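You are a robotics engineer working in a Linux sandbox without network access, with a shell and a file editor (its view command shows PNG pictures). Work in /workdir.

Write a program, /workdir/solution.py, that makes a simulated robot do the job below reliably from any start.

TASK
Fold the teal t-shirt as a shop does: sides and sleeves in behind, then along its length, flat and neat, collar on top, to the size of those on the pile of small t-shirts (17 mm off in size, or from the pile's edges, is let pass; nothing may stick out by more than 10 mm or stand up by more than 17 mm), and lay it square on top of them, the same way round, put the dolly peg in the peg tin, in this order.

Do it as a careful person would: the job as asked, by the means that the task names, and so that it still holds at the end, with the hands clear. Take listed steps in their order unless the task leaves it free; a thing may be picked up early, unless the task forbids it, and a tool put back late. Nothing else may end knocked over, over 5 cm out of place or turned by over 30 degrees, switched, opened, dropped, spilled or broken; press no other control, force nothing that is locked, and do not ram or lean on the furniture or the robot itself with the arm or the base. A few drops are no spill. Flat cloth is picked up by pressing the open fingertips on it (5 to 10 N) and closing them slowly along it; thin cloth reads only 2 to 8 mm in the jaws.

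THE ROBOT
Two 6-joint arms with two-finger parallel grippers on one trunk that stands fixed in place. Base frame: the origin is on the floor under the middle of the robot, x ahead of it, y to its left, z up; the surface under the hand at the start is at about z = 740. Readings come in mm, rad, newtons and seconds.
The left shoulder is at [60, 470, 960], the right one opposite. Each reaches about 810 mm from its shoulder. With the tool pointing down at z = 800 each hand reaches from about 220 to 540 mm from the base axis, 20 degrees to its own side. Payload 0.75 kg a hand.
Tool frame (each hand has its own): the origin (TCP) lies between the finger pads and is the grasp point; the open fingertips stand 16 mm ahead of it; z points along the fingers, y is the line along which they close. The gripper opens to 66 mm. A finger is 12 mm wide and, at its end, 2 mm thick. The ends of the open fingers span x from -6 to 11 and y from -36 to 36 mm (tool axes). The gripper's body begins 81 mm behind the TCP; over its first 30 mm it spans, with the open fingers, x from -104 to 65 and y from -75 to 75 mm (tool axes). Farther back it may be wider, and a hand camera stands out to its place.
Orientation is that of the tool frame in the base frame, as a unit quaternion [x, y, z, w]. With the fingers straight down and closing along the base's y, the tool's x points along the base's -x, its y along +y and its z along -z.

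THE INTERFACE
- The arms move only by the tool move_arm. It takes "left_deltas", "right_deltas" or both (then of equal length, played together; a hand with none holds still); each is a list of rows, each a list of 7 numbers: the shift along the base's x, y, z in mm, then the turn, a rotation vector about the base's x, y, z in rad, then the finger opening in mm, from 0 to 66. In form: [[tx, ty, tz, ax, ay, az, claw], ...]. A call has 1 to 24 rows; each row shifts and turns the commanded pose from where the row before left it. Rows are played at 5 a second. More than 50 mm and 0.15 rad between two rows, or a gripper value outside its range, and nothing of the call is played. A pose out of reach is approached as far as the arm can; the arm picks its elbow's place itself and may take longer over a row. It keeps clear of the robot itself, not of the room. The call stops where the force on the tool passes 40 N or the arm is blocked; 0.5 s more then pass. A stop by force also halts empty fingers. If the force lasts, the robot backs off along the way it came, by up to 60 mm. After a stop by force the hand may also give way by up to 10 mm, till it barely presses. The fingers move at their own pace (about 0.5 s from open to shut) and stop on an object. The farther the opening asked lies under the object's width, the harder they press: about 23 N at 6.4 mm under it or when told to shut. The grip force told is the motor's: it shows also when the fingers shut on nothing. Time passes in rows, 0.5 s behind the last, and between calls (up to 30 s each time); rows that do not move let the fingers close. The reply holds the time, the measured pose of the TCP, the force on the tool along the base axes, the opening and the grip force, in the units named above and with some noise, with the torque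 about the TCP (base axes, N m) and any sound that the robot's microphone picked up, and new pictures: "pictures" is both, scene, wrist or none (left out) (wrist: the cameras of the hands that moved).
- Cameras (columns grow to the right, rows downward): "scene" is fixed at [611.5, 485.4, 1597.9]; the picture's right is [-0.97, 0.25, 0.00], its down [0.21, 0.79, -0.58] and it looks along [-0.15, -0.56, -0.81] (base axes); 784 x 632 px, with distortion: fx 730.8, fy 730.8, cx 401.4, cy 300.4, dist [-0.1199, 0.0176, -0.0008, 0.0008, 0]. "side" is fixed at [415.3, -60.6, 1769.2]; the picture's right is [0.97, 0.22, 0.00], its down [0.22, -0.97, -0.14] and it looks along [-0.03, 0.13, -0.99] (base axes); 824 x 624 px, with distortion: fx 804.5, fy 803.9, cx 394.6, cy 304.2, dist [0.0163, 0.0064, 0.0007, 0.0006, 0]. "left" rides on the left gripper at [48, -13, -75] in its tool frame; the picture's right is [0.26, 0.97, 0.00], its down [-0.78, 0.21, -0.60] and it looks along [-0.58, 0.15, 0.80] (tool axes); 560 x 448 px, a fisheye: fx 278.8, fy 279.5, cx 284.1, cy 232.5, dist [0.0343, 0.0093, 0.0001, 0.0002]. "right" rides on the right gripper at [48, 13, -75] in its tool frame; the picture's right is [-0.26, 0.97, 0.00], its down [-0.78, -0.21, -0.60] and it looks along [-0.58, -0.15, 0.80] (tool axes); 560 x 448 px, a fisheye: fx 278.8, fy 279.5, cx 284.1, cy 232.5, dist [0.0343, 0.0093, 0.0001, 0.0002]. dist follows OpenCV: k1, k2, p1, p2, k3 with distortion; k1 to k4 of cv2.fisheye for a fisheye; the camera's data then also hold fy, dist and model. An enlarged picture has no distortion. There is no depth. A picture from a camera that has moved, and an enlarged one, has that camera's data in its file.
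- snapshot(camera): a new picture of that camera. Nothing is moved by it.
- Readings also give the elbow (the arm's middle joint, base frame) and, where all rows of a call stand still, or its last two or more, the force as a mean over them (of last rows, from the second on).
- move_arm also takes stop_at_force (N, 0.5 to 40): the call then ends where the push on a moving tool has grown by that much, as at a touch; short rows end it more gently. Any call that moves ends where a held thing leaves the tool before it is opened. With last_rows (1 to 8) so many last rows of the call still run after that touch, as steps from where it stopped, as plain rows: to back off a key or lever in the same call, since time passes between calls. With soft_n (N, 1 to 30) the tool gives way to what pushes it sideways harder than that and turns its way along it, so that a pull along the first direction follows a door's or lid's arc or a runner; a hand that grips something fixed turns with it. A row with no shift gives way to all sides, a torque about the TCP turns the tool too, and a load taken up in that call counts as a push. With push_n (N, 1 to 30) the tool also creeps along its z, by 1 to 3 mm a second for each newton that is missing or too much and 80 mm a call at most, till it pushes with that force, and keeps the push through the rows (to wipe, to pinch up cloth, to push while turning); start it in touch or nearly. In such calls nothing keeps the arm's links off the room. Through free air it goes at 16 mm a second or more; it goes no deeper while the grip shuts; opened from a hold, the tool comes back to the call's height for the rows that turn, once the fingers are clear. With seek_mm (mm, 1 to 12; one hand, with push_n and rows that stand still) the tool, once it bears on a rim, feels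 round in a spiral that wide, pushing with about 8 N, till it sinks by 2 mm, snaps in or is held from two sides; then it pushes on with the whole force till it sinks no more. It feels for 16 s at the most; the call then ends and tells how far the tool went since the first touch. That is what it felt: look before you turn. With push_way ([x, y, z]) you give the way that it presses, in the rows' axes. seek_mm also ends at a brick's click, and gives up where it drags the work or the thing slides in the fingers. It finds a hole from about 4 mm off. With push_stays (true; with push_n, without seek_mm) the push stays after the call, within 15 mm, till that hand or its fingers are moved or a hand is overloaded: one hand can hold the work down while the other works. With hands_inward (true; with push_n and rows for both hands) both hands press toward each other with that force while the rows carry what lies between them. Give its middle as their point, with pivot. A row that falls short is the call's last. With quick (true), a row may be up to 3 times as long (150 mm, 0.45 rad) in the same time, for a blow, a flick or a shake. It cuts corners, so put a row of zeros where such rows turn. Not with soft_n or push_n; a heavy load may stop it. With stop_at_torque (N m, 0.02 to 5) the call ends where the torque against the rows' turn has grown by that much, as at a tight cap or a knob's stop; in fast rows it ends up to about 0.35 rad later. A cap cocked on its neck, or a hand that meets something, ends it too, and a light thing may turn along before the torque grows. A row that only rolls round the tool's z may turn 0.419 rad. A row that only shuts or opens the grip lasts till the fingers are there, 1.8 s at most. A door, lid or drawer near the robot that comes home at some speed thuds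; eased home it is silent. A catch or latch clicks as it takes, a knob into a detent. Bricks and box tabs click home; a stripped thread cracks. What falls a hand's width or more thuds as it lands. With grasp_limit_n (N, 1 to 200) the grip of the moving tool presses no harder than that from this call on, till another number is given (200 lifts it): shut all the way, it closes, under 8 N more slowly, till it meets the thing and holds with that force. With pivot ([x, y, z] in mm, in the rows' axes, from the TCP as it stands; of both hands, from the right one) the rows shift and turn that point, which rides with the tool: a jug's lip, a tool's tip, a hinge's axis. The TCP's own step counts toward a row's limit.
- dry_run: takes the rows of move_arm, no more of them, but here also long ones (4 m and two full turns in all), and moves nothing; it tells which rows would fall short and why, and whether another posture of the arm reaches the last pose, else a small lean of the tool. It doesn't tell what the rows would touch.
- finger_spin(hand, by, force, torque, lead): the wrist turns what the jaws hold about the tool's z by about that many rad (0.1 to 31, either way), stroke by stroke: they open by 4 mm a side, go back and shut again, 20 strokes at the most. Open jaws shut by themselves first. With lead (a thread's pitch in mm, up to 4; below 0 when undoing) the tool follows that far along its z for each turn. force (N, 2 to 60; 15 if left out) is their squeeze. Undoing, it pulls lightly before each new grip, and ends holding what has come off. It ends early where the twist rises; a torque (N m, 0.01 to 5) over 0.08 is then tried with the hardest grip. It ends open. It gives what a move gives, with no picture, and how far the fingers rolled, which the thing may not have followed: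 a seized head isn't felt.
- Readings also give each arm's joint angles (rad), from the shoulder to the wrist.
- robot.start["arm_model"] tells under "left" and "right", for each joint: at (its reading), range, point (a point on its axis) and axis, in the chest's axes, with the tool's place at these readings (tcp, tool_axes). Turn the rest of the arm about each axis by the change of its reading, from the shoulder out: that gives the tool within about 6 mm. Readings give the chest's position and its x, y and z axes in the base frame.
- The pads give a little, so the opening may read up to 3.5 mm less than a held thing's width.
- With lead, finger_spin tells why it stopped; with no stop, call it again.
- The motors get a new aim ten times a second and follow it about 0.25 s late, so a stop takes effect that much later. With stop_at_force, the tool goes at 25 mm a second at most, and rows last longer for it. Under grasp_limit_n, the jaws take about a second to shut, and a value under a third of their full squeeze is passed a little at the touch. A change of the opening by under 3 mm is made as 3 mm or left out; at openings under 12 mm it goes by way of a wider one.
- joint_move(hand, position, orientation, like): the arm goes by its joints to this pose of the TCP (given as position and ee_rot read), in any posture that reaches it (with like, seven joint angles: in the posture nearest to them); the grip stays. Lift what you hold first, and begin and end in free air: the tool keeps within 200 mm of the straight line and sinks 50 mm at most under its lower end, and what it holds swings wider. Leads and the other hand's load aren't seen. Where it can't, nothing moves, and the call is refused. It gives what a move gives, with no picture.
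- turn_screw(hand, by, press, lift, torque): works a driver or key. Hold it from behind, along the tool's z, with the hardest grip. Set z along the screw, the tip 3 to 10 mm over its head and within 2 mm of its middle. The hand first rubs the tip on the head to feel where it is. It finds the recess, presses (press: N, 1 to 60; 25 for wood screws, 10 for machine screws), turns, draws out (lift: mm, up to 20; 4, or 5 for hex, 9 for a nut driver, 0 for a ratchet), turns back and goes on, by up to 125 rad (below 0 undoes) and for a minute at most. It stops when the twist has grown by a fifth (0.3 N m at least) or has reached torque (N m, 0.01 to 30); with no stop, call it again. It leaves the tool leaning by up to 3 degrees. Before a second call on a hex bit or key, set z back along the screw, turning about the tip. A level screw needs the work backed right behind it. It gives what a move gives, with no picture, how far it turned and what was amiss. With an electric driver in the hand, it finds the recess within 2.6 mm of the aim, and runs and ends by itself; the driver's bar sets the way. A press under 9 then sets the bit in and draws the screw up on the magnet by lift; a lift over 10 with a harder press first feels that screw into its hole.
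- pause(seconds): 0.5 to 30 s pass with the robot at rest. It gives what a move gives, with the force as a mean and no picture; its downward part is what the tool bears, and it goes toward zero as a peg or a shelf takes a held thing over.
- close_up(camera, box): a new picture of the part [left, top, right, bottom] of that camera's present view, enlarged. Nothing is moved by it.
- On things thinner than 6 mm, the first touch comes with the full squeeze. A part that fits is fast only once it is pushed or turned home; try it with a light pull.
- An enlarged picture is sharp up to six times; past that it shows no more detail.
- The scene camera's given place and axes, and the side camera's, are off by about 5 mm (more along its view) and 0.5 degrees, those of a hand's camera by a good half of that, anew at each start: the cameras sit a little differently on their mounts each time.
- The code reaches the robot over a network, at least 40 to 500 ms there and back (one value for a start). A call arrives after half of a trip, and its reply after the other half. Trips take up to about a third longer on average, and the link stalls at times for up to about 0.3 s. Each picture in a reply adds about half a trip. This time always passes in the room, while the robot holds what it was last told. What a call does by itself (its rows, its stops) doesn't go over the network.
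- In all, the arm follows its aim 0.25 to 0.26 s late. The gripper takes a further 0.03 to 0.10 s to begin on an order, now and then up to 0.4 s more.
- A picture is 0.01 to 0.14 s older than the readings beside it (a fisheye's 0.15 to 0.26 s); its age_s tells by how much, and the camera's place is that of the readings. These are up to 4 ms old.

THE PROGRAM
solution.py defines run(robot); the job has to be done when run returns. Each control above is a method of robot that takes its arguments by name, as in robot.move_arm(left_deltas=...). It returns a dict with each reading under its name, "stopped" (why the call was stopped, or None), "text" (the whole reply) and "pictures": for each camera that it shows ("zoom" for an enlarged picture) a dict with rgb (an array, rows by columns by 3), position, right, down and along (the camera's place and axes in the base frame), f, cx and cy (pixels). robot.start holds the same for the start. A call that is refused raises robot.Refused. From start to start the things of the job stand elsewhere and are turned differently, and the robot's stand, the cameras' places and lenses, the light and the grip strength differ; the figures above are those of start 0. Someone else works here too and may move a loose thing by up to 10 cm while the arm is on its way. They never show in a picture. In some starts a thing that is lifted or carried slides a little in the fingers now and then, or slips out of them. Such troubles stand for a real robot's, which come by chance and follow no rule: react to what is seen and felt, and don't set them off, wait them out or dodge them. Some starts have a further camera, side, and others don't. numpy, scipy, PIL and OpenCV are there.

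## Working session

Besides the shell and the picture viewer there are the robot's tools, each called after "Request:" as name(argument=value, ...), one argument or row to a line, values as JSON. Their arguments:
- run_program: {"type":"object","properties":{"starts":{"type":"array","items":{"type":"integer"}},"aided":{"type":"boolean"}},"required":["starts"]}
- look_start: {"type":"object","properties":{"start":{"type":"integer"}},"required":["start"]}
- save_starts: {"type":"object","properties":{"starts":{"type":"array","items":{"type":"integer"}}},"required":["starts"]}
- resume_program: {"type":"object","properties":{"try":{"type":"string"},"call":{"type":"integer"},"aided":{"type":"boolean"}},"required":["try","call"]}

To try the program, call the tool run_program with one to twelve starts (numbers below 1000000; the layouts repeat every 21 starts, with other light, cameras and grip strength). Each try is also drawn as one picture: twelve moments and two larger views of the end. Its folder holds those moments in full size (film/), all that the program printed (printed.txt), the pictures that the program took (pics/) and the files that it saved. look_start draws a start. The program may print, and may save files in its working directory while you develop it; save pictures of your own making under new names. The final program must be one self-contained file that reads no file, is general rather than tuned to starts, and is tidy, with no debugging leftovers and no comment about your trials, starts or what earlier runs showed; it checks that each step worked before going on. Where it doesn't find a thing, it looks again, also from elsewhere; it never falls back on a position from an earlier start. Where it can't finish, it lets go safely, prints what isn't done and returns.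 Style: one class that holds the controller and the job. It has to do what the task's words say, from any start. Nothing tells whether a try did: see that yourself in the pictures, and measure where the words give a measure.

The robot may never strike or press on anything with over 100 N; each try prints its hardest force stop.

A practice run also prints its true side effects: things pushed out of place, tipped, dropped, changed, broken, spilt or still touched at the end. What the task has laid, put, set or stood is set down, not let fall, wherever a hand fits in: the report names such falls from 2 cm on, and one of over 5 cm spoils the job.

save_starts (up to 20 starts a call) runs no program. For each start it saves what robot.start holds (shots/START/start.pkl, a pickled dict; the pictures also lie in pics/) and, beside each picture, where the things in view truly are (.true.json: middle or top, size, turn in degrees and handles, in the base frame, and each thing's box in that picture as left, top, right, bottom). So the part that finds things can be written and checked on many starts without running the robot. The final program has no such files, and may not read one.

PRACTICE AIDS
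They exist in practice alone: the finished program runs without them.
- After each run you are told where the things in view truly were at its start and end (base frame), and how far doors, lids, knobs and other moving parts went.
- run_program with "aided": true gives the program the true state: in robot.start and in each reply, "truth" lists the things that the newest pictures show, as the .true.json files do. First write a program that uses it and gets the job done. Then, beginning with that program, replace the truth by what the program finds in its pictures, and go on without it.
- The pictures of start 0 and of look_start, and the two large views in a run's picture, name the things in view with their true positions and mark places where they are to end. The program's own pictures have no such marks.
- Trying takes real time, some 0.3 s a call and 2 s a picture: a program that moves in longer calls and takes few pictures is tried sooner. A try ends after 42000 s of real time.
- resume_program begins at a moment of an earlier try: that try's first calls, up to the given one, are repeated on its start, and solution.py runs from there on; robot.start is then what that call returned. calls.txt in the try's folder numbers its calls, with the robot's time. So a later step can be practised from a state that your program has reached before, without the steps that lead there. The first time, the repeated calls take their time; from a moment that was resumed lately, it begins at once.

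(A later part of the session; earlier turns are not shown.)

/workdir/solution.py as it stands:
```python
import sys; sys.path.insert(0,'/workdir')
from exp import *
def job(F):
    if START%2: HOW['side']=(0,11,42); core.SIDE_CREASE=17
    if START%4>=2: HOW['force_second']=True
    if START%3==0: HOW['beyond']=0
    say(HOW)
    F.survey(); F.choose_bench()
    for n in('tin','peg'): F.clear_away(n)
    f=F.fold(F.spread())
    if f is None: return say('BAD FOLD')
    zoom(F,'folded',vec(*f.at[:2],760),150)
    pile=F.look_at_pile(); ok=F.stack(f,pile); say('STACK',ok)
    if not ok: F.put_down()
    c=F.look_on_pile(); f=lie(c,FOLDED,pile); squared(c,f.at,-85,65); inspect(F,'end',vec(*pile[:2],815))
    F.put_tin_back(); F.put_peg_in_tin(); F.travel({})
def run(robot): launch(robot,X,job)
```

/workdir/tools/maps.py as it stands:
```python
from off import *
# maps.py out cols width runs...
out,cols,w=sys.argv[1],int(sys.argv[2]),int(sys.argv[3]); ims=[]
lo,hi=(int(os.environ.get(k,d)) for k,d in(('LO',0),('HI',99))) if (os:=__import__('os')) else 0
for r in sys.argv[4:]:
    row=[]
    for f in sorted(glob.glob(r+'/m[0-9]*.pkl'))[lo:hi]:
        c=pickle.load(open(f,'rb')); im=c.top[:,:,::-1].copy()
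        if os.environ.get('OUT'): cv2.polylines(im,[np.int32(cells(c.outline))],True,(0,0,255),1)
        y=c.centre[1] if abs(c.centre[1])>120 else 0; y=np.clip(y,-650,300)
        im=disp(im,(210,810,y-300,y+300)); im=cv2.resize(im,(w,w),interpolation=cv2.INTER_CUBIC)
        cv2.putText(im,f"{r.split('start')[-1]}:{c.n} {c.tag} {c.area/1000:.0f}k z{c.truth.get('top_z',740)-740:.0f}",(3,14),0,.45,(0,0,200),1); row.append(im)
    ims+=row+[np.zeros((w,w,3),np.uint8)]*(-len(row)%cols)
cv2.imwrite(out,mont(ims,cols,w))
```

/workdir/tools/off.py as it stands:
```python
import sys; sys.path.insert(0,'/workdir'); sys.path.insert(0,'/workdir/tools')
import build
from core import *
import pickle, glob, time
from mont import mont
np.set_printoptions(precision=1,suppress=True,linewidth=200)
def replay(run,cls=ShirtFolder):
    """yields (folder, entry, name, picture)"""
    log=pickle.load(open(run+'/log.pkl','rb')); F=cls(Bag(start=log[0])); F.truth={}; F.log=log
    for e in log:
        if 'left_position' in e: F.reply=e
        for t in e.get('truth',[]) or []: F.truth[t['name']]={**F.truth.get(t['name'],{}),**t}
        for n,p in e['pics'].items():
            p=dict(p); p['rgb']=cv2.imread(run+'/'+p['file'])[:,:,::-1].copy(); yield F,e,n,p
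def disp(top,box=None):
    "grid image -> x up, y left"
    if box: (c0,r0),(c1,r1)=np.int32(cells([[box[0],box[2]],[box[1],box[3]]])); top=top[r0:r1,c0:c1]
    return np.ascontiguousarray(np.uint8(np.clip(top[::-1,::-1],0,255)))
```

```bash
cd /workdir && python tools/dry.py 0 | tail -1; grep -v "look_\|locate" /tmp/fk/out.txt | cut -c1-200 | sed -n '18,100p'
```

```text
0 2s lay@51 lay@83 pull@102 side@119 side@134 hem@169 slide@184 stack-1.25@215 end 246
#20 lay/lead t=43.0 real=0 l:[ 448.   98. 1206.] t0.9 e=[-1.  3. 22.] Fz=3 g=3 r:[ 447.  -99. 1203.] t1.2 e=[-2. -4. 19.] Fz=3 g=3
#21 lay/lead t=47.7 real=0 l:[660. 154. 784.] t0.9 e=[ 3.  2. -5.] Fz=3 g=3 r:[ 659. -154.  782.] t0.8 e=[ 2. -2. -7.] Fz=3 g=3
#22 lay/lead t=49.2 real=0 l:[689. 145. 772.] t0.9 e=[ 5. -3. 20.] Fz=3 g=3 r:[ 689. -148.  770.] t0.9 e=[ 5.  0. 18.] Fz=3 g=3
#23 lay/release t=50.9 real=0 l:[706. 145. 822.] t0.9 e=[ 2. -3. 20.] Fz=3 g=26.0 r:[ 707. -150.  820.] t0.9 e=[ 3. -2. 18.] Fz=3 g=26.0
FIT [361.3   9.7] 20.1 0.969 [   0.5 -227.1] [428.4 225.9] size [428. 453.] sleeve 6472.0
LAYBY [array([311.2, 151.7]), array([ 414.4, -130.8])] False [(np.float64(0.0), 301), (np.float64(5.4), 303), (np.float64(5.5), 301)]
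#25 pinch/travel t=60.1 real=0 l:[ 389.  176. 1000.] t0.1 e=[ 67.  33. 212.] Fz=3 g=36.0 r:[ 442. -164.  996.] t0.1 e=[ 19. -44. 208.] Fz=3 g=36.0
#26 pinch/travel t=64.6 real=0 l:[320. 145. 782.] t0.1 e=[-2.  2. -6.] Fz=3 g=36.0 r:[ 420. -123.  776.] t0.1 e=[ -3.  -3. -12.] Fz=3 g=36.0
#27 lay/pinch t=65.9 real=0 l:[320. 146. 745.] t0.1 e=[-2.  3.  5.] Fz=14 g=36.0 r:[ 420. -123.  745.] t0.1 e=[-3. -3.  5.] Fz=20 g=36.0
#28 lay/pinch t=66.6 real=0 l:[320. 146. 745.] t0.1 e=[-2.  3.  5.] Fz=14 g=3 r:[ 420. -123.  745.] t0.1 e=[-3. -3.  5.] Fz=20 g=3
#29 lay/lead t=69.9 real=0 l:[460. 134. 987.] t1.4 e=[-118.    4. -198.] Fz=3 g=3 r:[ 503. -118. 1010.] t1.2 e=[ -75.   12. -175.] Fz=3 g=3
#30 lay/lead t=73.0 real=0 l:[ 589.  130. 1182.] t1.4 e=[11.  0. -3.] Fz=3 g=3 r:[ 585. -125. 1181.] t1.2 e=[ 7.  6. -4.] Fz=3 g=3
#31 lay/lead t=76.5 real=0 l:[ 637.  154. 1033.] t0.2 e=[300.   2. 243.] Fz=3 g=3 r:[ 631. -152. 1060.] t0.2 e=[294.  -0. 270.] Fz=3 g=3
#32 lay/lead t=79.8 real=0 l:[340. 150. 802.] t0.2 e=[ 3. -2. 12.] Fz=3 g=3 r:[ 338. -150.  798.] t0.2 e=[1. 2. 8.] Fz=3 g=3
#33 lay/lead t=81.1 real=0 l:[308. 151. 749.] t0.1 e=[-2.  3. -4.] Fz=3 g=3 r:[ 308. -151.  747.] t0.1 e=[-2. -3. -6.] Fz=3 g=3
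#34 lay/release t=82.8 real=0 l:[290. 143. 817.] t0.1 e=[ 5. -5. 14.] Fz=3 g=26.0 r:[ 289. -142.  816.] t0.1 e=[ 4.  6. 13.] Fz=3 g=26.0
FIT [295.    4.5] 1.4 0.968 [  -0.1 -226.4] [427.9 224.8] size [428.  451.2] sleeve 6392.0
#37 pinch/travel t=96.9 real=0 l:[588. 226. 778.] t0.1 e=[ -2.   5. -11.] Fz=3 g=36.0 r:[ 596. -204.  776.] t0.2 e=[ -2.  -5. -13.] Fz=3 g=36.0
#38 pull_sleeves/pinch t=98.2 real=0 l:[587. 226. 745.] t0.1 e=[-3.  5.  4.] Fz=19 g=36.0 r:[ 595. -204.  745.] t0.2 e=[-3. -5.  4.] Fz=21 g=36.0
#39 pull_sleeves/pinch t=98.9 real=0 l:[587. 226. 745.] t0.1 e=[-3.  5.  4.] Fz=19 g=3 r:[ 595. -204.  745.] t0.2 e=[-3. -5.  4.] Fz=21 g=3
#40 pull_sleeves/lead t=99.8 real=0 l:[587. 214. 791.] t0.1 e=[ 2. -3. 18.] Fz=3 g=3 r:[ 596. -190.  791.] t0.2 e=[ 4.  4. 18.] Fz=3 g=3
#41 pull_sleeves/lead t=100.5 real=0 l:[580. 217. 745.] t0.1 e=[-4.  1. -8.] Fz=5 g=3 r:[ 593. -191.  748.] t0.2 e=[ 0.  3. -5.] Fz=3 g=3
#42 pull_sleeves/release t=102.2 real=0 l:[599. 239. 826.] t0.1 e=[ 8. -2. 23.] Fz=3 g=26.0 r:[ 607. -215.  826.] t0.2 e=[ 8.  2. 23.] Fz=3 g=26.0
FIT [295.3   4.4] 1.4 0.989 [  -1. -234.] [427.8 235. ] size [428.8 469.1] sleeve 7748.0
#44 pinch/travel t=111.4 real=0 l:[572. 223. 777.] t0.1 e=[ -1.   4. -12.] Fz=3 g=36.0 r:[308. 146. 773.] t0.7 e=[ -1.  -4. -16.] Fz=3 g=36.0
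#45 fold_side/pinch t=112.7 real=0 l:[571. 224. 745.] t0.1 e=[-2.  5.  4.] Fz=20 g=36.0 r:[310. 151. 745.] t0.7 e=[-0.  1.  4.] Fz=16 g=36.0
#46 fold_side/pinch t=113.4 real=0 l:[571. 224. 745.] t0.1 e=[-2.  5.  4.] Fz=20 g=3 r:[310. 151. 745.] t0.7 e=[-0.  1.  4.] Fz=16 g=3
#47 fold_over/lead t=116.7 real=0 l:[580.  16. 776.] t0.7 e=[ 1. -3. -7.] Fz=3 g=3 r:[313.  88. 797.] t0.8 e=[ 1.  5. 17.] Fz=3 g=3
#48 fold_over/release t=118.6 real=0 l:[582. -15. 853.] t0.9 e=[ 2. -4. 20.] Fz=3 g=40.0 r:[319.  55. 847.] t0.8 e=[ 5.  1. 17.] Fz=3 g=40.0
FIT [295.3   4.4] 1.3 1.000 [  -0.9 -231.9] [427.6  92.3] size [428.6 324.2]
   SIDES [91.4 90.4] in old frame [91.5 90.2]
#50 pinch/travel t=127.6 real=0 l:[ 316. -136.  773.] t0.7 e=[ -1.   3. -16.] Fz=3 g=36.0 r:[ 579. -197.  778.] t0.2 e=[ -2.  -4. -11.] Fz=3 g=36.0
#51 fold_side/pinch t=128.9 real=0 l:[ 317. -141.  745.] t0.7 e=[ 0. -2.  4.] Fz=16 g=36.0 r:[ 578. -197.  745.] t0.2 e=[-3. -4.  4.] Fz=19 g=36.0
#52 fold_side/pinch t=129.6 real=0 l:[ 317. -141.  745.] t0.7 e=[ 0. -2.  4.] Fz=16 g=3 r:[ 578. -197.  745.] t0.2 e=[-3. -4.  4.] Fz=19 g=3
#53 fold_over/lead t=132.7 real=0 l:[318. -78. 797.] t0.8 e=[ 1. -5. 16.] Fz=3 g=3 r:[572.  -3. 777.] t0.8 e=[ -4.  -1. -14.] Fz=3 g=3
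#54 fold_over/release t=134.4 real=0 l:[322. -43. 846.] t0.8 e=[ 6. -1. 15.] Fz=3 g=40.0 r:[576.  31. 861.] t0.9 e=[ 0.  3. 20.] Fz=3 g=40.0
FIT [295.5   4.8] 1.2 1.000 [ -0.4 -92.1] [427.5  92.1] size [427.9 184.1]
   SIDES [91.2 90.9] [-90.9 -91.2] in old frame [91.4 90.4] [-90.6 -91.7]
SQ [295.5   4.4] 1.2 [ -0.4 -92. ] [427.5  92.4] size [427.8 184.4] width 182.0
#56 pinch/travel t=143.6 real=0 l:[ 466.  212. 1160.] t0.5 e=[160. 131. 363.] Fz=3 g=66.0 r:[ 386. -140. 1008.] t-0.1 e=[ 77. -69. 211.] Fz=3 g=36.0
#57 pinch/travel t=148.5 real=0 l:[ 458.  209. 1158.] t0.5 e=[152. 128. 361.] Fz=3 g=36.0 r:[308. -72. 863.] t-0.1 e=[-1. -1. 66.] Fz=3 g=36.0
#58 pinch/travel t=153.4 real=0 l:[371. 135. 987.] t0.5 e=[ 65.  54. 190.] Fz=3 g=36.0 r:[308. -72. 863.] t-0.1 e=[-1. -1. 66.] Fz=3 g=36.0
#59 pinch/travel t=157.7 real=0 l:[303.  82. 792.] t0.5 e=[-3.  1. -5.] Fz=3 g=36.0 r:[307. -73. 790.] t-0.1 e=[-2. -2. -7.] Fz=3 g=36.0
#60 fold_hem/pinch t=159.2 real=0 l:[305.  81. 745.] t0.5 e=[-1. -1.  4.] Fz=12 g=44.0 r:[306. -74. 745.] t-0.1 e=[-2. -3.  4.] Fz=15 g=44.0
#61 fold_hem/pinch t=159.9 real=0 l:[305.  81. 745.] t0.5 e=[-1. -1.  4.] Fz=12 g=3 r:[306. -74. 745.] t-0.1 e=[-2. -3.  4.] Fz=15 g=3
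#62 fold_over/lead t=163.4 real=0 l:[466.  76. 917.] t1.0 e=[-192.  -10.  124.] Fz=3 g=3 r:[467. -62. 912.] t1.0 e=[-197.   -1.  119.] Fz=3 g=3
#63 fold_over/lead t=166.9 real=0 l:[659.  83. 784.] t1.0 e=[-0. -3. -9.] Fz=3 g=3 r:[663. -58. 784.] t1.0 e=[-0.  3. -9.] Fz=3 g=3
#64 fold_over/release t=168.8 real=0 l:[689.  82. 862.] t1.0 e=[ 1. -5. 19.] Fz=3 g=40.0 r:[682. -56. 862.] t1.0 e=[ 0.  5. 19.] Fz=3 g=40.0
FIT [615.2  11.1] 1.5 0.946 [-111.6  -92. ] [111.5  91.7] size [223.  183.7]
#66 pinch/travel t=177.8 real=0 l:[520.  80. 787.] t0.2 e=[ -3.   1. -14.] Fz=3 g=36.0 r:[523. -61. 787.] t0.8 e=[ -3.  -1. -14.] Fz=3 g=36.0
#67 slide/pinch t=179.3 real=0 l:[520.  82. 745.] t0.2 e=[-3.  2.  4.] Fz=22 g=42.0 r:[527. -57. 745.] t0.8 e=[0. 3. 4.] Fz=15 g=42.0
#68 slide/pinch t=180.0 real=0 l:[520.  82. 745.] t0.2 e=[-3.  2.  4.] Fz=22 g=3 r:[527. -57. 745.] t0.8 e=[0. 3. 4.] Fz=15 g=3
#69 slide/lead t=182.1 real=0 l:[399.  48. 772.] t0.2 e=[ 2. -5. 15.] Fz=3 g=3 r:[403. -82. 772.] t0.8 e=[ 3.  4. 15.] Fz=3 g=3
#70 slide/release t=183.6 real=0 l:[400.  46. 827.] t0.2 e=[ 4. -8. 20.] Fz=3 g=26.0 r:[402. -84. 820.] t0.8 e=[ 2.  2. 13.] Fz=3 g=26.0
FIT [489.2 -20. ] 0.2 0.939 [-111.3  -92.4] [112.6  92. ] size [224.  184.4]
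SQ [489.2 -20. ] 0.0 [-111.2  -92. ] [112.4  92. ] size [223.7 184. ] width 181.5
#73 scoop/travel t=197.7 real=0 r:[ 490. -105.  791.] t0.9 e=[ 0.  3. -4.] Fz=3 g=62.0
#74 stack/scoop t=198.8 real=0 r:[ 490. -105.  762.] t0.9 e=[-0.  2. -4.] Fz=3 g=62.0
#75 stack/scoop t=200.5 real=0 r:[489. -71. 761.] t0.9 e=[-0.  2. -5.] Fz=3 g=62.0
#76 stack/scoop t=202.2 real=0 r:[489. -77. 745.] t0.8 e=[-1.  1.  4.] Fz=15 g=3
#77 job/stack t=205.7 real=0 r:[ 455. -192. 1002.] t-0.1 e=[-122.  427.   16.] Fz=3 g=3
#78 job/stack t=209.0 real=0 r:[ 579. -620.  983.] t-0.1 e=[ 2. -1. -3.] Fz=3 g=3
#79 job/stack t=212.3 real=0 r:[ 499. -480.  812.] t-1.2 e=[1. 2. 0.] Fz=3 g=3
#80 job/stack t=215.2 real=0 r:[ 476. -444.  918.] t-1.2 e=[-0.  2. 12.] Fz=3 g=24.0
STACK True
FIT [ 527.5 -533.9] 30.3 0.948 [-112.6  -91.2] [111.   92.4] size [223.6 183.6]
SQ [ 527.3 -533.6] 30.6 [-112.6  -91.7] [110.9  91.7] size [223.5 183.4] width 180.7
#84 carry/travel t=224.0 real=0 l:[700. 273. 802.] t0.5 e=[ -5.  -2. -14.] Fz=3 g=36.0
#85 bring/carry t=225.3 real=0 l:[700. 274. 759.] t0.5 e=[ -5.  -1. -12.] Fz=3 g=3
#86 bring/carry t=227.4 real=0 l:[610.  84. 780.] t0.5 e=[-1.  0. -5.] Fz=3 g=3
#87 carry/let_go t=228.3 real=0 l:[610.  84. 764.] t0.5 e=[-1. -0. -7.] Fz=3 g=3
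#88 carry/let_go t=229.8 real=0 l:[614.  79. 864.] t0.5 e=[ 3. -5. 28.] Fz=3 g=16.0
#91 carry/travel t=235.7 real=0 l:[536. 359. 782.] t0.6 e=[-4. -1. -8.] Fz=3 g=36.0
#92 bring/carry t=237.0 real=0 l:[541. 357. 745.] t0.6 e=[ 1. -3. -0.] Fz=7 g=3
#93 bring/carry t=239.7 real=0 l:[650. 128. 806.] t0.6 e=[-0. -2. -9.] Fz=3 g=3
#94 carry/let_go t=241.4 real=0 l:[650. 128. 745.] t0.6 e=[ 0. -2. -5.] Fz=6 g=3
#95 carry/let_go t=242.7 real=0 l:[655. 124. 840.] t0.6 e=[ 5. -6. 25.] Fz=3 g=25.0
#96 job/travel t=246.2 real=0 l:[ 302.  470. 1091.] t0.0 e=[ 2. -0. 11.] Fz=3 g=25.0
```

Request:
run_program(
  starts=[62,63,64,65,66,67,69,70,72,77,79,80],
  aided=true,
)

```text
start 62: the program ran to its end; ended at 616 s after 274 calls; force stops 0; side effects: none; picture: runs/028_start62/film.png
truly, at the start (base frame, mm): teal t-shirt middle [416.0, -269.0, 766.0], its own corners (two of the hem, then the upper outer ends) [[435.0, -269.0, 741.0], [384.0, -226.0, 741.0], [352.0, -199.0, 745.0], [502.0, -318.0, 741.0]], the middle of its top edge [379.0, -160.0, 741.0], 24% lying open; dolly peg middle [409.0, 22.0, 747.0], turned -20.0 degrees; peg tin top [588.0, -133.0, 744.0], turned -74.0 degrees; peg tin middle [588.0, -133.0, 765.0], turned -74.0 degrees
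truly, at the end (base frame, mm): teal t-shirt middle [339.0, -708.0, 820.0], its own corners (two of the hem, then the upper outer ends) [[403.0, -637.0, 807.0], [431.0, -736.0, 814.0], [381.0, -641.0, 806.0], [319.0, -633.0, 824.0]], the middle of its top edge [452.0, -719.0, 805.0], 26% lying open; dolly peg middle [590.0, -133.0, 751.0], turned -71.0 degrees; peg tin top [590.0, -129.0, 744.0], turned -72.0 degrees; folded orange t-shirt middle [346.0, -702.0, 792.0], turned -84.0 degrees; folded grey t-shirt middle [359.0, -699.0, 771.0], turned -82.0 degrees; folded yellow t-shirt middle [352.0, -698.0, 750.0], turned -83.0 degrees

start 63: the program ran to its end; ended at 303 s after 193 calls; force stops 1, the hardest at 40 N; side effects: none; picture: runs/028_start63/film.png
truly, at the start (base frame, mm): teal t-shirt middle [537.0, -149.0, 766.0], its own corners (two of the hem, then the upper outer ends) [[555.0, -156.0, 741.0], [524.0, -97.0, 741.0], [503.0, -60.0, 745.0], [600.0, -225.0, 741.0]], the middle of its top edge [542.0, -34.0, 741.0], 24% lying open; dolly peg middle [365.0, -16.0, 747.0], turned -144.0 degrees; peg tin top [659.0, 114.0, 744.0], turned -96.0 degrees; peg tin middle [659.0, 114.0, 765.0], turned -96.0 degrees; folded orange t-shirt middle [521.0, -539.0, 792.0], turned -58.0 degrees; folded grey t-shirt middle [529.0, -539.0, 771.0], turned -57.0 degrees
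truly, at the end (base frame, mm): teal t-shirt middle [493.0, 9.0, 750.0], its own corners (two of the hem, then the upper outer ends) [[281.0, -29.0, 756.0], [316.0, 39.0, 766.0], [586.0, 15.0, 763.0], [533.0, -42.0, 756.0]], the middle of its top edge [683.0, 10.0, 742.0], 44% lying open; dolly peg middle [520.0, 356.0, 747.0], turned -90.0 degrees; peg tin top [756.0, 296.0, 744.0], turned -121.0 degrees

start 64: the program ran to its end; ended at 739 s after 383 calls; force stops 0; side effects: none; picture: runs/028_start64/film.png
truly, at the start (base frame, mm): teal t-shirt middle [396.0, -360.0, 766.0], its own corners (two of the hem, then the upper outer ends) [[414.0, -366.0, 741.0], [379.0, -309.0, 741.0], [356.0, -274.0, 745.0], [464.0, -432.0, 741.0]], the middle of its top edge [394.0, -245.0, 741.0], 24% lying open; dolly peg middle [321.0, -199.0, 747.0], turned -173.0 degrees; peg tin top [542.0, -47.0, 744.0], turned -109.0 degrees; peg tin middle [542.0, -47.0, 765.0], turned -109.0 degrees; folded orange t-shirt middle [374.0, -682.0, 792.0], turned -95.0 degrees; folded grey t-shirt middle [384.0, -688.0, 771.0], turned -94.0 degrees; folded yellow t-shirt middle [378.0, -684.0, 750.0], turned -96.0 degrees
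truly, at the end (base frame, mm): teal t-shirt middle [368.0, -680.0, 817.0], its own corners (two of the hem, then the upper outer ends) [[448.0, -588.0, 800.0], [448.0, -726.0, 809.0], [436.0, -628.0, 805.0], [381.0, -636.0, 815.0]], the middle of its top edge [481.0, -688.0, 809.0], 28% lying open; dolly peg middle [541.0, -43.0, 751.0], turned -91.0 degrees; peg tin top [540.0, -45.0, 744.0], turned -107.0 degrees; folded orange t-shirt middle [375.0, -678.0, 792.0], turned -95.0 degrees; folded grey t-shirt middle [385.0, -684.0, 771.0], turned -94.0 degrees; folded yellow t-shirt middle [379.0, -681.0, 750.0], turned -96.0 degrees

start 65: the program ran to its end; ended at 589 s after 284 calls; force stops 0; side effects: none; picture: runs/028_start65/film.png
truly, at the start (base frame, mm): teal t-shirt middle [391.0, -325.0, 766.0], its own corners (two of the hem, then the upper outer ends) [[408.0, -332.0, 741.0], [376.0, -274.0, 741.0], [355.0, -238.0, 745.0], [455.0, -401.0, 741.0]], the middle of its top edge [393.0, -211.0, 741.0], 24% lying open; dolly peg middle [284.0, 20.0, 747.0], turned 141.0 degrees; peg tin top [471.0, -41.0, 744.0], turned -91.0 degrees; peg tin middle [471.0, -41.0, 765.0], turned -91.0 degrees; folded orange t-shirt middle [380.0, -717.0, 792.0], turned -117.0 degrees; folded grey t-shirt middle [387.0, -720.0, 771.0], turned -116.0 degrees; folded yellow t-shirt middle [384.0, -712.0, 750.0], turned -118.0 degrees
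truly, at the end (base frame, mm): teal t-shirt middle [367.0, -706.0, 821.0], its own corners (two of the hem, then the upper outer ends) [[480.0, -737.0, 809.0], [420.0, -716.0, 808.0], [374.0, -625.0, 808.0], [399.0, -704.0, 818.0]], the middle of its top edge [443.0, -791.0, 810.0], 23% lying open; dolly peg middle [470.0, -36.0, 751.0], turned -112.0 degrees; peg tin top [468.0, -30.0, 744.0], turned -95.0 degrees; folded orange t-shirt middle [381.0, -717.0, 792.0], turned -117.0 degrees; folded grey t-shirt middle [387.0, -720.0, 771.0], turned -116.0 degrees; folded yellow t-shirt middle [384.0, -712.0, 750.0], turned -118.0 degrees

start 66: the program ran to its end; ended at 613 s after 294 calls; force stops 0; side effects: none; picture: runs/028_start66/film.png
truly, at the start (base frame, mm): teal t-shirt middle [487.0, -306.0, 766.0], its own corners (two of the hem, then the upper outer ends) [[503.0, -316.0, 741.0], [483.0, -252.0, 741.0], [469.0, -212.0, 745.0], [536.0, -392.0, 741.0]], the middle of its top edge [512.0, -193.0, 741.0], 24% lying open; dolly peg middle [481.0, -50.0, 747.0], turned -76.0 degrees; peg tin top [475.0, 106.0, 744.0], turned 43.0 degrees; peg tin middle [475.0, 106.0, 765.0], turned 43.0 degrees
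truly, at the end (base frame, mm): teal t-shirt middle [534.0, -643.0, 818.0], its own corners (two of the hem, then the upper outer ends) [[582.0, -565.0, 809.0], [619.0, -639.0, 818.0], [570.0, -565.0, 811.0], [519.0, -572.0, 822.0]], the middle of its top edge [629.0, -596.0, 820.0], 25% lying open; dolly peg middle [479.0, 95.0, 751.0], turned -149.0 degrees; peg tin top [481.0, 97.0, 744.0], turned 32.0 degrees; folded orange t-shirt middle [540.0, -644.0, 792.0], turned -59.0 degrees

start 67: the program ran to its end; ended at 496 s after 273 calls; force stops 0; side effects: none; picture: runs/028_start67/film.png
truly, at the start (base frame, mm): teal t-shirt middle [440.0, -165.0, 766.0], its own corners (two of the hem, then the upper outer ends) [[458.0, -172.0, 741.0], [425.0, -114.0, 741.0], [403.0, -78.0, 745.0], [505.0, -240.0, 741.0]], the middle of its top edge [442.0, -50.0, 741.0], 24% lying open; dolly peg middle [240.0, 82.0, 747.0], turned -20.0 degrees; peg tin top [403.0, 161.0, 744.0], turned -61.0 degrees; peg tin middle [403.0, 161.0, 765.0], turned -61.0 degrees
truly, at the end (base frame, mm): teal t-shirt middle [450.0, -573.0, 817.0], its own corners (two of the hem, then the upper outer ends) [[506.0, -452.0, 805.0], [531.0, -552.0, 804.0], [466.0, -523.0, 808.0], [448.0, -530.0, 817.0]], the middle of its top edge [544.0, -535.0, 820.0], 26% lying open; dolly peg middle [400.0, 161.0, 751.0], turned -59.0 degrees; peg tin top [400.0, 160.0, 744.0], turned -60.0 degrees; folded orange t-shirt middle [458.0, -569.0, 792.0], turned -69.0 degrees; folded grey t-shirt middle [469.0, -571.0, 771.0], turned -68.0 degrees; folded yellow t-shirt middle [462.0, -571.0, 750.0], turned -69.0 degrees

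start 69: the program ran to its end; ended at 374 s after 218 calls; force stops 0; side effects: none; picture: runs/028_start69/film.png
truly, at the start (base frame, mm): teal t-shirt middle [494.0, -134.0, 766.0], its own corners (two of the hem, then the upper outer ends) [[512.0, -139.0, 741.0], [475.0, -84.0, 741.0], [452.0, -49.0, 745.0], [564.0, -204.0, 741.0]], the middle of its top edge [488.0, -19.0, 741.0], 24% lying open; dolly peg middle [295.0, 24.0, 747.0], turned -158.0 degrees; peg tin top [654.0, 105.0, 744.0], turned -112.0 degrees; peg tin middle [654.0, 105.0, 765.0], turned -112.0 degrees
truly, at the end (base frame, mm): teal t-shirt middle [481.0, 8.0, 749.0], its own corners (two of the hem, then the upper outer ends) [[266.0, -49.0, 761.0], [281.0, 11.0, 763.0], [601.0, 31.0, 755.0], [605.0, -27.0, 761.0]], the middle of its top edge [672.0, 19.0, 742.0], 45% lying open; dolly peg middle [402.0, 386.0, 747.0], turned -59.0 degrees; peg tin top [618.0, 364.0, 744.0], turned -105.0 degrees

start 70: the program ran to its end; ended at 505 s after 273 calls; force stops 0; side effects: none; picture: runs/028_start70/film.png
truly, at the start (base frame, mm): teal t-shirt middle [522.0, -88.0, 766.0], its own corners (two of the hem, then the upper outer ends) [[540.0, -90.0, 741.0], [495.0, -42.0, 741.0], [465.0, -12.0, 745.0], [602.0, -145.0, 741.0]], the middle of its top edge [496.0, 24.0, 741.0], 24% lying open; dolly peg middle [338.0, 143.0, 747.0], turned 146.0 degrees; peg tin top [586.0, 206.0, 744.0], turned -104.0 degrees; peg tin middle [586.0, 206.0, 765.0], turned -104.0 degrees
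truly, at the end (base frame, mm): teal t-shirt middle [499.0, -615.0, 818.0], its own corners (two of the hem, then the upper outer ends) [[581.0, -556.0, 819.0], [596.0, -601.0, 804.0], [528.0, -548.0, 803.0], [524.0, -569.0, 815.0]], the middle of its top edge [589.0, -598.0, 827.0], 24% lying open; dolly peg middle [589.0, 211.0, 751.0], turned -103.0 degrees; peg tin top [587.0, 209.0, 744.0], turned -104.0 degrees; folded orange t-shirt middle [508.0, -614.0, 792.0], turned -68.0 degrees; folded grey t-shirt middle [518.0, -616.0, 771.0], turned -67.0 degrees; folded yellow t-shirt middle [511.0, -611.0, 750.0], turned -69.0 degrees

start 72: the program ran to its end; ended at 550 s after 281 calls; force stops 0; side effects: none; picture: runs/028_start72/film.png
truly, at the start (base frame, mm): teal t-shirt middle [474.0, -227.0, 766.0], its own corners (two of the hem, then the upper outer ends) [[488.0, -239.0, 741.0], [477.0, -173.0, 741.0], [470.0, -132.0, 745.0], [509.0, -319.0, 741.0]], the middle of its top edge [515.0, -119.0, 741.0], 24% lying open; dolly peg middle [406.0, 149.0, 747.0], turned -144.0 degrees; peg tin top [558.0, 56.0, 744.0], turned -56.0 degrees; peg tin middle [558.0, 56.0, 765.0], turned -56.0 degrees
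truly, at the end (base frame, mm): teal t-shirt middle [497.0, -627.0, 821.0], its own corners (two of the hem, then the upper outer ends) [[594.0, -645.0, 804.0], [564.0, -642.0, 804.0], [503.0, -540.0, 806.0], [553.0, -599.0, 818.0]], the middle of its top edge [570.0, -695.0, 804.0], 22% lying open; dolly peg middle [563.0, 43.0, 751.0], turned -102.0 degrees; peg tin top [560.0, 54.0, 744.0], turned -68.0 degrees; folded orange t-shirt middle [514.0, -644.0, 792.0], turned -115.0 degrees; folded grey t-shirt middle [521.0, -648.0, 771.0], turned -114.0 degrees; folded yellow t-shirt middle [517.0, -639.0, 750.0], turned -116.0 degrees

start 77: the program ran to its end; ended at 405 s after 214 calls; force stops 0; side effects: none; picture: runs/028_start77/film.png
truly, at the start (base frame, mm): teal t-shirt middle [496.0, -243.0, 766.0], its own corners (two of the hem, then the upper outer ends) [[512.0, -253.0, 741.0], [491.0, -190.0, 741.0], [477.0, -150.0, 745.0], [545.0, -329.0, 741.0]], the middle of its top edge [519.0, -131.0, 741.0], 24% lying open; dolly peg middle [291.0, -88.0, 747.0], turned 136.0 degrees; peg tin top [467.0, 6.0, 744.0], turned -85.0 degrees; peg tin middle [467.0, 6.0, 765.0], turned -85.0 degrees; folded orange t-shirt middle [434.0, -634.0, 792.0], turned -84.0 degrees; folded grey t-shirt middle [447.0, -630.0, 771.0], turned -83.0 degrees; folded yellow t-shirt middle [440.0, -627.0, 750.0], turned -85.0 degrees
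truly, at the end (base frame, mm): teal t-shirt middle [478.0, -2.0, 750.0], its own corners (two of the hem, then the upper outer ends) [[262.0, -46.0, 757.0], [288.0, -14.0, 753.0], [524.0, 39.0, 749.0], [563.0, -40.0, 755.0]], the middle of its top edge [670.0, 11.0, 742.0], 44% lying open; dolly peg middle [516.0, 315.0, 747.0], turned -92.0 degrees; peg tin top [780.0, 235.0, 744.0], turned -136.0 degrees

start 79: the program ran to its end; ended at 621 s after 279 calls; force stops 0; side effects: none; picture: runs/028_start79/film.png
truly, at the start (base frame, mm): teal t-shirt middle [486.0, -258.0, 766.0], its own corners (two of the hem, then the upper outer ends) [[501.0, -269.0, 741.0], [486.0, -204.0, 741.0], [477.0, -163.0, 745.0], [525.0, -349.0, 741.0]], the middle of its top edge [522.0, -149.0, 741.0], 24% lying open; dolly peg middle [326.0, -75.0, 747.0], turned 19.0 degrees; peg tin top [547.0, 18.0, 744.0], turned -79.0 degrees; peg tin middle [547.0, 18.0, 765.0], turned -79.0 degrees
truly, at the end (base frame, mm): teal t-shirt middle [422.0, -761.0, 821.0], its own corners (two of the hem, then the upper outer ends) [[485.0, -654.0, 817.0], [458.0, -751.0, 806.0], [444.0, -699.0, 825.0], [421.0, -711.0, 815.0]], the middle of its top edge [522.0, -754.0, 804.0], 28% lying open; dolly peg middle [549.0, 18.0, 751.0], turned 85.0 degrees; peg tin top [547.0, 24.0, 744.0], turned -80.0 degrees; folded orange t-shirt middle [432.0, -749.0, 792.0], turned -72.0 degrees

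start 80: the program ran to its end; ended at 566 s after 310 calls; force stops 0; side effects: none; picture: runs/028_start80/film.png
truly, at the start (base frame, mm): teal t-shirt middle [543.0, -212.0, 766.0], its own corners (two of the hem, then the upper outer ends) [[561.0, -217.0, 741.0], [521.0, -164.0, 741.0], [495.0, -130.0, 745.0], [617.0, -278.0, 741.0]], the middle of its top edge [529.0, -98.0, 741.0], 24% lying open; dolly peg middle [365.0, 105.0, 747.0], turned -67.0 degrees; peg tin top [549.0, 50.0, 744.0], turned -90.0 degrees; peg tin middle [549.0, 50.0, 765.0], turned -90.0 degrees
truly, at the end (base frame, mm): teal t-shirt middle [594.0, -604.0, 819.0], its own corners (two of the hem, then the upper outer ends) [[652.0, -544.0, 804.0], [701.0, -610.0, 805.0], [626.0, -541.0, 804.0], [629.0, -556.0, 826.0]], the middle of its top edge [693.0, -575.0, 804.0], 25% lying open; dolly peg middle [553.0, 50.0, 751.0], turned -90.0 degrees; peg tin top [550.0, 50.0, 744.0], turned -90.0 degrees
```

```bash
cd /workdir; rm -f a.png b.png; python tools/maps.py a.png 10 200 runs/028_start6[2-7]; python tools/maps.py b.png 10 200 runs/028_start69 runs/028_start[78]*; for r in runs/028_*; do echo $r; grep "^FIT\|LAYBY\|SIDES\|^SQ\|PILE\|STACK\|BAD\|Error" $r/out.txt | sed 's/np.float64//g; s/array//g' | cut -c1-170; done | head -150
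```

```text
runs/028_start62
FIT [414.  -66.2] -91.2 0.231 [  89.3 -107.7] [292.6 125.4] size [203.4 233. ] sleeve 0.0
LAYBY [([ 336.2, -154.7]), ([ 533.7, -326.6])] True [((11.2), 262), ((15.5), 239), ((19.9), 194)]
FIT [309.7 -43.3] 19.2 0.757 [   1.9 -211.5] [424.4 186.6] size [422.5 398.1] sleeve 1788.0
LAYBY [([294.3,  97.5]), ([ 403.1, -145.6])] False [((1.5), 298), ((4.4), 301), ((5.4), 266)]
FIT [248.4   6.1] -5.8 0.906 [  -2.2 -200.2] [421.1 214.3] size [423.2 414.4] sleeve 5040.0
FIT [258.8  -3.5] -9.3 0.892 [   1.3 -212. ] [406.6 225.9] size [405.3 437.9] sleeve 6192.0
LAYBY [([291.9, 148.3]), ([ 260.9, -141.6])] False [((1.2), 292), ((4.6), 333), ((5.7), 311)]
FIT [249.7  -0.3] -4.6 0.907 [  -7.5 -207.4] [412.2 206.3] size [419.6 413.6] sleeve 6280.0
FIT [243.6   5. ] -3.9 0.907 [  -2.3 -211.4] [413.   92.2] size [415.4 303.6]
   SIDES [90.6 87.4] in old frame [96.6 95.5]
FIT [231.3  -8.1] -4.1 0.887 [   0.2 -117.6] [416.8  95.8] size [416.6 213.5]
   SIDES [85.6 95.9] [ -74.1 -111.5] in old frame [73.  79.8] [ -93.6 -124. ]
SQ [233.   15.4] -9.4 [  -3.6 -108.7] [421.9 102.7] size [425.5 211.4] width 193.4
FIT [536.1 -33.2] -6.6 0.903 [-108.9 -115.3] [110.1  98.3] size [219.  213.6]
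FIT [483.2 -19.8] -0.0 0.905 [-109.2 -116.2] [112.8  97.8] size [222. 214.]
SQ [483.2 -24.1] -7.4 [-115.6 -107.1] [114.4 106.8] size [230.  213.9] width 192.9
PILE [ 354.  -702.2] 10.0 [([346.0, -707.0], 9), ([358.0, -702.0], 10), ([352.0, -698.0], 7)]
STACK True
FIT [ 361.5 -708. ] 3.6 0.870 [-105.9  -90.1] [103.  110.7] size [208.9 200.8]
SQ [ 361.2 -703.7] 6.9 [-109.7  -97.2] [ 99.3 105. ] size [209.  202.2] width 183.2
runs/028_start63
FIT [ 364.8 -233.7] 28.0 0.234 [ 100.5 -135.7] [290.3 128.5] size [189.8 264.3] sleeve 0.0
LAYBY [([512.7, -10.1]), ([ 633.6, -244.6])] True [((11.5), 264), ((15.2), 239), ((18.6), 213)]
FIT [340.8 -54.6] 18.4 0.699 [  11.4 -197.2] [406.  167.6] size [394.6 364.7] sleeve 756.0
LAYBY [([336.2,  81.9]), ([ 395.8, -152.6])] False [((1.0), 299), ((4.7), 272), ((5.3), 300)]
FIT [284.3  -0.9] 1.4 0.871 [  -0.5 -193.6] [420.8 193.6] size [421.3 387.3] sleeve 3284.0
FIT [299.8 -14.4] -0.1 0.829 [  14.3 -213.2] [394.1 232.6] size [379.8 445.8] sleeve 6228.0
LAYBY [([333.8, 107.2]), ([ 322.8, -136.1])] False [((6.5), 243), ((7.1), 289), ((8.3), 283)]
FIT [283.3   3.6] -0.7 0.907 [  -0.5 -196.1] [417.9 203.8] size [418.4 400. ] sleeve 4652.0
FIT [294.2   5.4] -0.1 0.902 [  -0.1 -216.9] [409.6 221. ] size [409.8 437.9] sleeve 6660.0
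FIT [285.   12.3] 1.1 0.904 [  -0.9 -217.9] [423.7  91.2] size [424.6 309. ]
   SIDES [76.2 94.6] in old frame [ 88.2 108.1]
FIT [276.4   3.8] 2.5 0.807 [ -2.9 -84.9] [427.6  85.1] size [430.5 170. ]
   SIDES [70.4 87.5] [-82.2 -67.7] in old frame [66.5 86.9] [-89. -67.]
SQ [276.2   8.9] 2.5 [ -2.9 -90. ] [427.7  79.8] size [430.6 169.9] width 153.1
FIT [584.3  21. ] -2.3 0.481 [-301.3 -107.6] [115.8  84.3] size [417.1 191.8]
SQ [276.1  10.4] 2.3 [  1.4 -89.8] [427.3  78.3] size [425.9 168.1] width 151.3
FIT [583.7  21. ] -2.2 0.484 [-300.7 -107.5] [116.6  84.2] size [417.4 191.7]
SQ [276.1  10.3] 2.4 [  1.3 -89.8] [427.4  78.1] size [426.1 167.9] width 151.0
FIT [583.4  21.2] -2.1 0.484 [-300.5 -107.3] [117.   83.9] size [417.5 191.2]
BAD FOLD
runs/028_start64
FIT [ 439.6 -173.4] -107.6 0.261 [  74.8 -101.8] [332.9 133.9] size [258.1 235.7] sleeve 0.0
LAYBY [([ 357.1, -226.5]), ([ 491. , -454.2])] True [((9.5), 264), ((12.0), 264), ((15.0), 212)]
FIT [374.4 -88.2] -91.9 0.297 [  39.9 -104. ] [337.1 137.7] size [297.2 241.7] sleeve 0.0
LAYBY [([ 307. , -126.6]), ([ 325.4, -423.7])] True [((4.8), 289), ((4.9), 263), ((9.0), 298)]
FIT [ 427.2 -164.8] 37.0 0.418 [  54.  -163.7] [406.5 171. ] size [352.5 334.6] sleeve 92.0
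LAYBY [([502.9, 106.1]), ([ 516.7, -193.8])] False [((3.3), 300), ((4.4), 300), ((5.4), 348)]
FIT [230.1  52.2] -16.9 0.701 [  -0.7 -179.8] [407.  181.8] size [407.7 361.6] sleeve 1680.0
LAYBY [([566.4, 115.6]), ([ 544.7, -223.6])] True [((0.3), 309), ((4.1), 323), ((5.3), 301)]
FIT [319.7 -16.7] 7.5 0.606 [  50.1 -234. ] [372.8 234.4] size [322.7 468.4] sleeve 10672.0
LAYBY [([370.7, 190. ]), ([ 387.5, -141.9])] False [((0.7), 296), ((2.7), 289), ((6.0), 329)]
FIT [233.3  81.1] -18.1 0.734 [  -2.7 -224.6] [433.4 205.5] size [436.1 430.1] sleeve 6232.0
LAYBY [([244. , -65.7]), ([ 479.4, -230.3])] False [((1.3), 287), ((5.1), 288), ((5.9), 301)]
FIT [272.4  -7. ] 3.0 0.907 [  -1.8 -190.6] [422.1 210.3] size [424.  400.9] sleeve 4180.0
FIT [288.6 -15. ] 2.2 0.906 [  -1.2 -205.6] [409.4 239.1] size [410.6 444.7] sleeve 5576.0
LAYBY [([294.1, 117.2]), ([ 294.7, -157.4])] False [((1.8), 275), ((4.4), 336), ((6.6), 316)]
FIT [263.   10.9] -1.0 0.910 [  -0.2 -191.1] [420.2 174.5] size [420.4 365.6] sleeve 2996.0
FIT [274.4  15.9] 2.1 0.904 [  -0.7 -203.6] [417.7 192.4] size [418.5 396.1] sleeve 4540.0
LAYBY [([280.7, 153.4]), ([ 285.1, -136.5])] False [((0.9), 290), ((5.0), 319), ((5.2), 279)]
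FIT [263.8  16.8] 1.3 0.901 [   0.7 -190.1] [419.5 177.6] size [418.8 367.7] sleeve 3072.0
FIT [276.3  17.6] 0.1 0.926 [  -0.4 -203.9] [417.5 206.1] size [417.9 410. ] sleeve 5460.0
FIT [267.3  22.7] 1.3 0.908 [  -0.3 -201.4] [421.7  90. ] size [422.  291.4]
   SIDES [86.6 84.7] in old frame [93.3 97.2]
FIT [262.3  -6.1] 5.1 0.932 [   2.  -108.5] [423.9  96.9] size [421.9 205.5]
   SIDES [96.1 86.8] [-98.4 -85.8] in old frame [70.6 82.9] [-125.2  -88.6]
SQ [261.8  -1.3] 4.1 [   0.9 -112.8] [422.9  94.8] size [422.  207.7] width 178.4
FIT [561.2  36.2] 0.7 0.864 [-107.5 -116.2] [107.8  99.2] size [215.3 215.4]
FIT [484.4 -22.5] 1.6 0.864 [-109.7 -113.7] [118.1 101.5] size [227.8 215.2]
SQ [484.6 -29.1] 3.5 [-109.5 -107.2] [116.5 106.8] size [226. 214.] width 204.9
PILE [ 369.7 -683.4] -4.1 [([374.0, -682.0], -5), ([384.0, -688.0], -4), ([378.0, -684.0], -6)]
STACK True
FIT [ 374.5 -684.4] -1.3 0.886 [-111.3  -96.6] [110.5 109. ] size [221.7 205.6]
SQ [ 374.6 -679.1] -3.5 [-113.2  -99.9] [112.7 105.3] size [225.9 205.2] width 191.1
runs/028_start65
FIT [ 338.5 -126.6] -76.8 0.233 [ 66.4 -94.4] [323.9  82.5] size [257.4 176.9] sleeve 0.0
LAYBY [([ 356.5, -190.6]), ([ 482.3, -421.4])] True [((10.7), 263), ((13.2), 210), ((17.2), 240)]
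FIT [433.6 -90.9] -105.9 0.257 [  73.1 -105.1] [308.6 137.2] size [235.5 242.3] sleeve 0.0
LAYBY [([ 324.5, -137.3]), ([ 497.3, -367.2])] True [((7.9), 288), ((11.2), 281), ((12.8), 247)]
FIT [316.1 -71.4] 19.3 0.767 [  14.  -213.9] [406.8 196.4] size [392.8 410.4] sleeve 2596.0
LAYBY [([292.3,  74.5]), ([ 386.8, -181.9])] False [((1.9), 273), ((2.2), 306), ((4.3), 291)]
FIT [258.1  13.6] -3.8 0.922 [  -1.9 -227.5] [428.9 201.8] size [430.8 429.3] sleeve 5080.0
FIT [277.8  20.1] -3.2 0.888 [  -0.3 -237. ] [404.9 222.3] size [405.2 459.3] sleeve 6772.0
LAYBY [([294., 165.]), ([ 280. , -133.2])] False [((0.3), 298), ((4.7), 315), ((4.8), 340)]
FIT [262.3  19.8] -0.8 0.909 [  -1.9 -197.2] [424.6 194.8] size [426.5 392. ] sleeve 4064.0
FIT [276.6  21.9] -1.9 0.915 [   0.1 -215.5] [415.5 216.5] size [415.4 432. ] sleeve 5960.0
FIT [264.3  20.6] -1.1 0.881 [  -1.6 -206.4] [428.6  89.5] size [430.1 295.9]
   SIDES [89.5 80.5] in old frame [89.1 82.4]
FIT [260.8  15.7] -2.0 0.858 [ -0.7 -85.7] [433.6  82.8] size [434.3 168.4]
   SIDES [83.1 74.9] [-84.9 -77.8] in old frame [77.8 64.1] [-90.5 -88. ]
SQ [260.7  11.7] -1.4 [ -0.1 -83.3] [434.1  86.1] size [434.2 169.4] width 156.6
FIT [576.6  -2.4] -3.0 0.924 [-105.7  -88.5] [104.3  86.3] size [210.1 174.8]
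FIT [487.9 -16.6] -1.3 0.933 [-106.9  -90.5] [106.2  88.3] size [213.1 178.9]
SQ [487.9 -17. ] -1.9 [-107.3  -89.7] [105.5  88.6] size [212.8 178.3] width 172.2
PILE [ 381.2 -715.5] -26.5 [([380.0, -717.0], -27), ([387.0, -720.0], -26), ([384.0, -712.0], -28)]
STACK True
FIT [ 382.  -713.2] -29.1 0.637 [-108.1  -81.2] [101.8  86. ] size [209.9 167.2]
SQ [ 385.  -707.9] -22.6 [-115.3  -88.3] [105.2  79.3] size [220.5 167.5] width 105.3
runs/028_start66
FIT [ 302.3 -346.8] 14.9 0.246 [  92.4 -134.9] [290.4 128.8] size [198.1 263.7] sleeve 0.0
LAYBY [([ 488. , -164.2]), ([ 569.5, -415.4])] True [((11.8), 264), ((14.8), 260), ((15.1), 218)]
FIT [ 317.3 -334.5] 37.2 0.264 [  79.5 -143.3] [282.7 144.2] size [203.1 287.4] sleeve 0.0
LAYBY [([422.1, -74.3]), ([ 601.4, -297.6])] True [((6.7), 286), ((9.5), 252), ((13.7), 211)]
FIT [350.3 -59.2] 18.5 0.720 [   9.  -209.3] [401.8 164.6] size [392.8 373.9] sleeve 508.0
LAYBY [([336.9,  98.4]), ([ 405.7, -182.2])] False [((1.1), 289), ((1.4), 298), ((3.4), 317)]
FIT [294.    6.7] -1.4 0.929 [  -3.4 -222.4] [422.6 212.7] size [426.  435.1] sleeve 6548.0
FIT [309.6  15.9] -1.7 0.909 [   1.7 -248.3] [406.9 237. ] size [405.2 485.3] sleeve 8056.0
LAYBY [([320.7, 159.8]), ([ 312.3, -135.3])] False [((0.5), 295), ((5.6), 315), ((6.7), 304)]
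FIT [292.4  20.2] -3.1 0.919 [  -3.6 -187.5] [422.8 198.2] size [426.4 385.7] sleeve 3768.0
FIT [309.1   9.1] -2.4 0.937 [  -1.6 -204.3] [419.1 231.2] size [420.7 435.4] sleeve 6196.0
FIT [299.  20.] -2.8 0.939 [  -2.7 -204.4] [425.1  91.2] size [427.8 295.7]
   SIDES [89.6 88.2] in old frame [99.7 96.1]
FIT [290.   -0.8] -1.2 0.966 [ -3.8 -93.8] [427.1  92.5] size [430.9 186.3]
   SIDES [90.  91.8] [-91.  -91.4] in old frame [70.2 80.9] [-111.3 -102.1]
SQ [290.   -0.9] -1.2 [ -3.9 -93.8] [427.1  92.2] size [431.1 186. ] width 182.2
FIT [597.2  -4.8] -2.6 0.907 [-110.7  -99.5] [110.3 102.1] size [221.  201.6]
FIT [484.8 -28.3] -2.9 0.915 [-111.9  -93.9] [114.4 103.9] size [226.3 197.7]
SQ [485.  -25.1] -2.0 [-112.2  -97.1] [115.1 100.1] size [227.3 197.2] width 190.3
PILE [ 556.  -648.1] 32.8 [([544.0, -649.0], 31), ([553.0, -649.0], 32), ([545.0, -648.0], 30)]
STACK True
FIT [ 558.8 -639.5] 27.6 0.858 [-115.8  -90.7] [111.7  99.6] size [227.5 190.3]
SQ [ 558.3 -638.6] 27.3 [-116.1  -91.1] [112.   98.6] size [228.1 189.8] width 148.7
runs/028_start67
FIT [264.4 -38.8] -36.0 0.237 [ 107.6 -105.1] [347.6 105.5] size [240.  210.5] sleeve 0.0
LAYBY [([401.3, -33.5]), ([ 530.5, -263.5])] True [((10.7), 226), ((11.4), 264), ((16.6), 215)]
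FIT [315.1 -46.7] 17.1 0.727 [   4.4 -202.9] [410.  178.8] size [405.5 381.7] sleeve 1100.0
LAYBY [([292.6,  81.5]), ([ 425.9, -160. ])] False [((1.4), 292), ((4.2), 276), ((13.1), 227)]
FIT [241.6 -20.1] -3.5 0.878 [  -0.5 -192.8] [421.9 218.1] size [422.4 410.9] sleeve 3744.0
FIT [256.1 -54.9] 0.1 0.859 [  11.8 -213.5] [405.9 230.4] size [394.1 443.9] sleeve 5432.0
LAYBY [([279.5,  93.1]), ([ 287.8, -195.7])] False [((1.0), 289), ((7.7), 287), ((10.0), 279)]
FIT [257.    5.8] -2.4 0.921 [  -2.3 -191.4] [425.4 206.6] size [427.7 398. ] sleeve 4492.0
FIT [262.4   5.6] -4.3 0.921 [   0.5 -197.5] [415.1 222. ] size [414.6 419.5] sleeve 6032.0
FIT [254.    8.4] -2.3 0.918 [  -0.4 -196.5] [424.7  91.2] size [425.2 287.7]
   SIDES [85.2 90.2] in old frame [ 89.5 105.3]
FIT [250.   -5.1] -1.5 0.910 [ -0.3 -90.2] [429.3  90. ] size [429.6 180.2]
   SIDES [86.  85.7] [-88.7 -80.4] in old frame [73.1 77.4] [-102.   -88.4]
SQ [250.   -3.6] -1.5 [ -0.3 -91.8] [429.3  88.3] size [429.6 180.1] width 167.6
FIT [564.7 -18.1] -2.1 0.917 [-106.3  -94.8] [103.3  94. ] size [209.5 188.8]
FIT [482.5 -19.5] -2.8 0.916 [-107.2  -96. ] [106.2  95.2] size [213.4 191.2]
SQ [482.6 -19.2] -4.1 [-108.3  -96.1] [107.3  95. ] size [215.7 191.1] width 185.3
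PILE [ 459.4 -579.1] 23.0 [([462.0, -579.0], 22), ([472.0, -580.0], 23), ([465.0, -576.0], 21)]
STACK True
FIT [ 456.2 -570.6] 19.6 0.915 [-107.5  -90.8] [101.5  97.5] size [209.  188.3]
SQ [ 455.5 -568.7] 19.7 [-107.6  -92.9] [101.6  95.6] size [209.2 188.5] width 180.5
runs/028_start69
FIT [ 317.6 -231.8] 31.3 0.232 [  96.7 -136.9] [287.6 127.2] size [190.8 264.2] sleeve 0.0
LAYBY [([444.9,  -5.6]), ([ 592.6, -224.6])] True [((10.9), 226), ((11.7), 264), ((14.7), 242)]
FIT [303.8 -76.6] 22.1 0.815 [   5.3 -216.4] [426.4 196.5] size [421.2 412.9] sleeve 3500.0
LAYBY [([268.,  29.]), ([ 382.9, -182.5])] False [((2.4), 299), ((4.8), 298), ((6.6), 268)]
```

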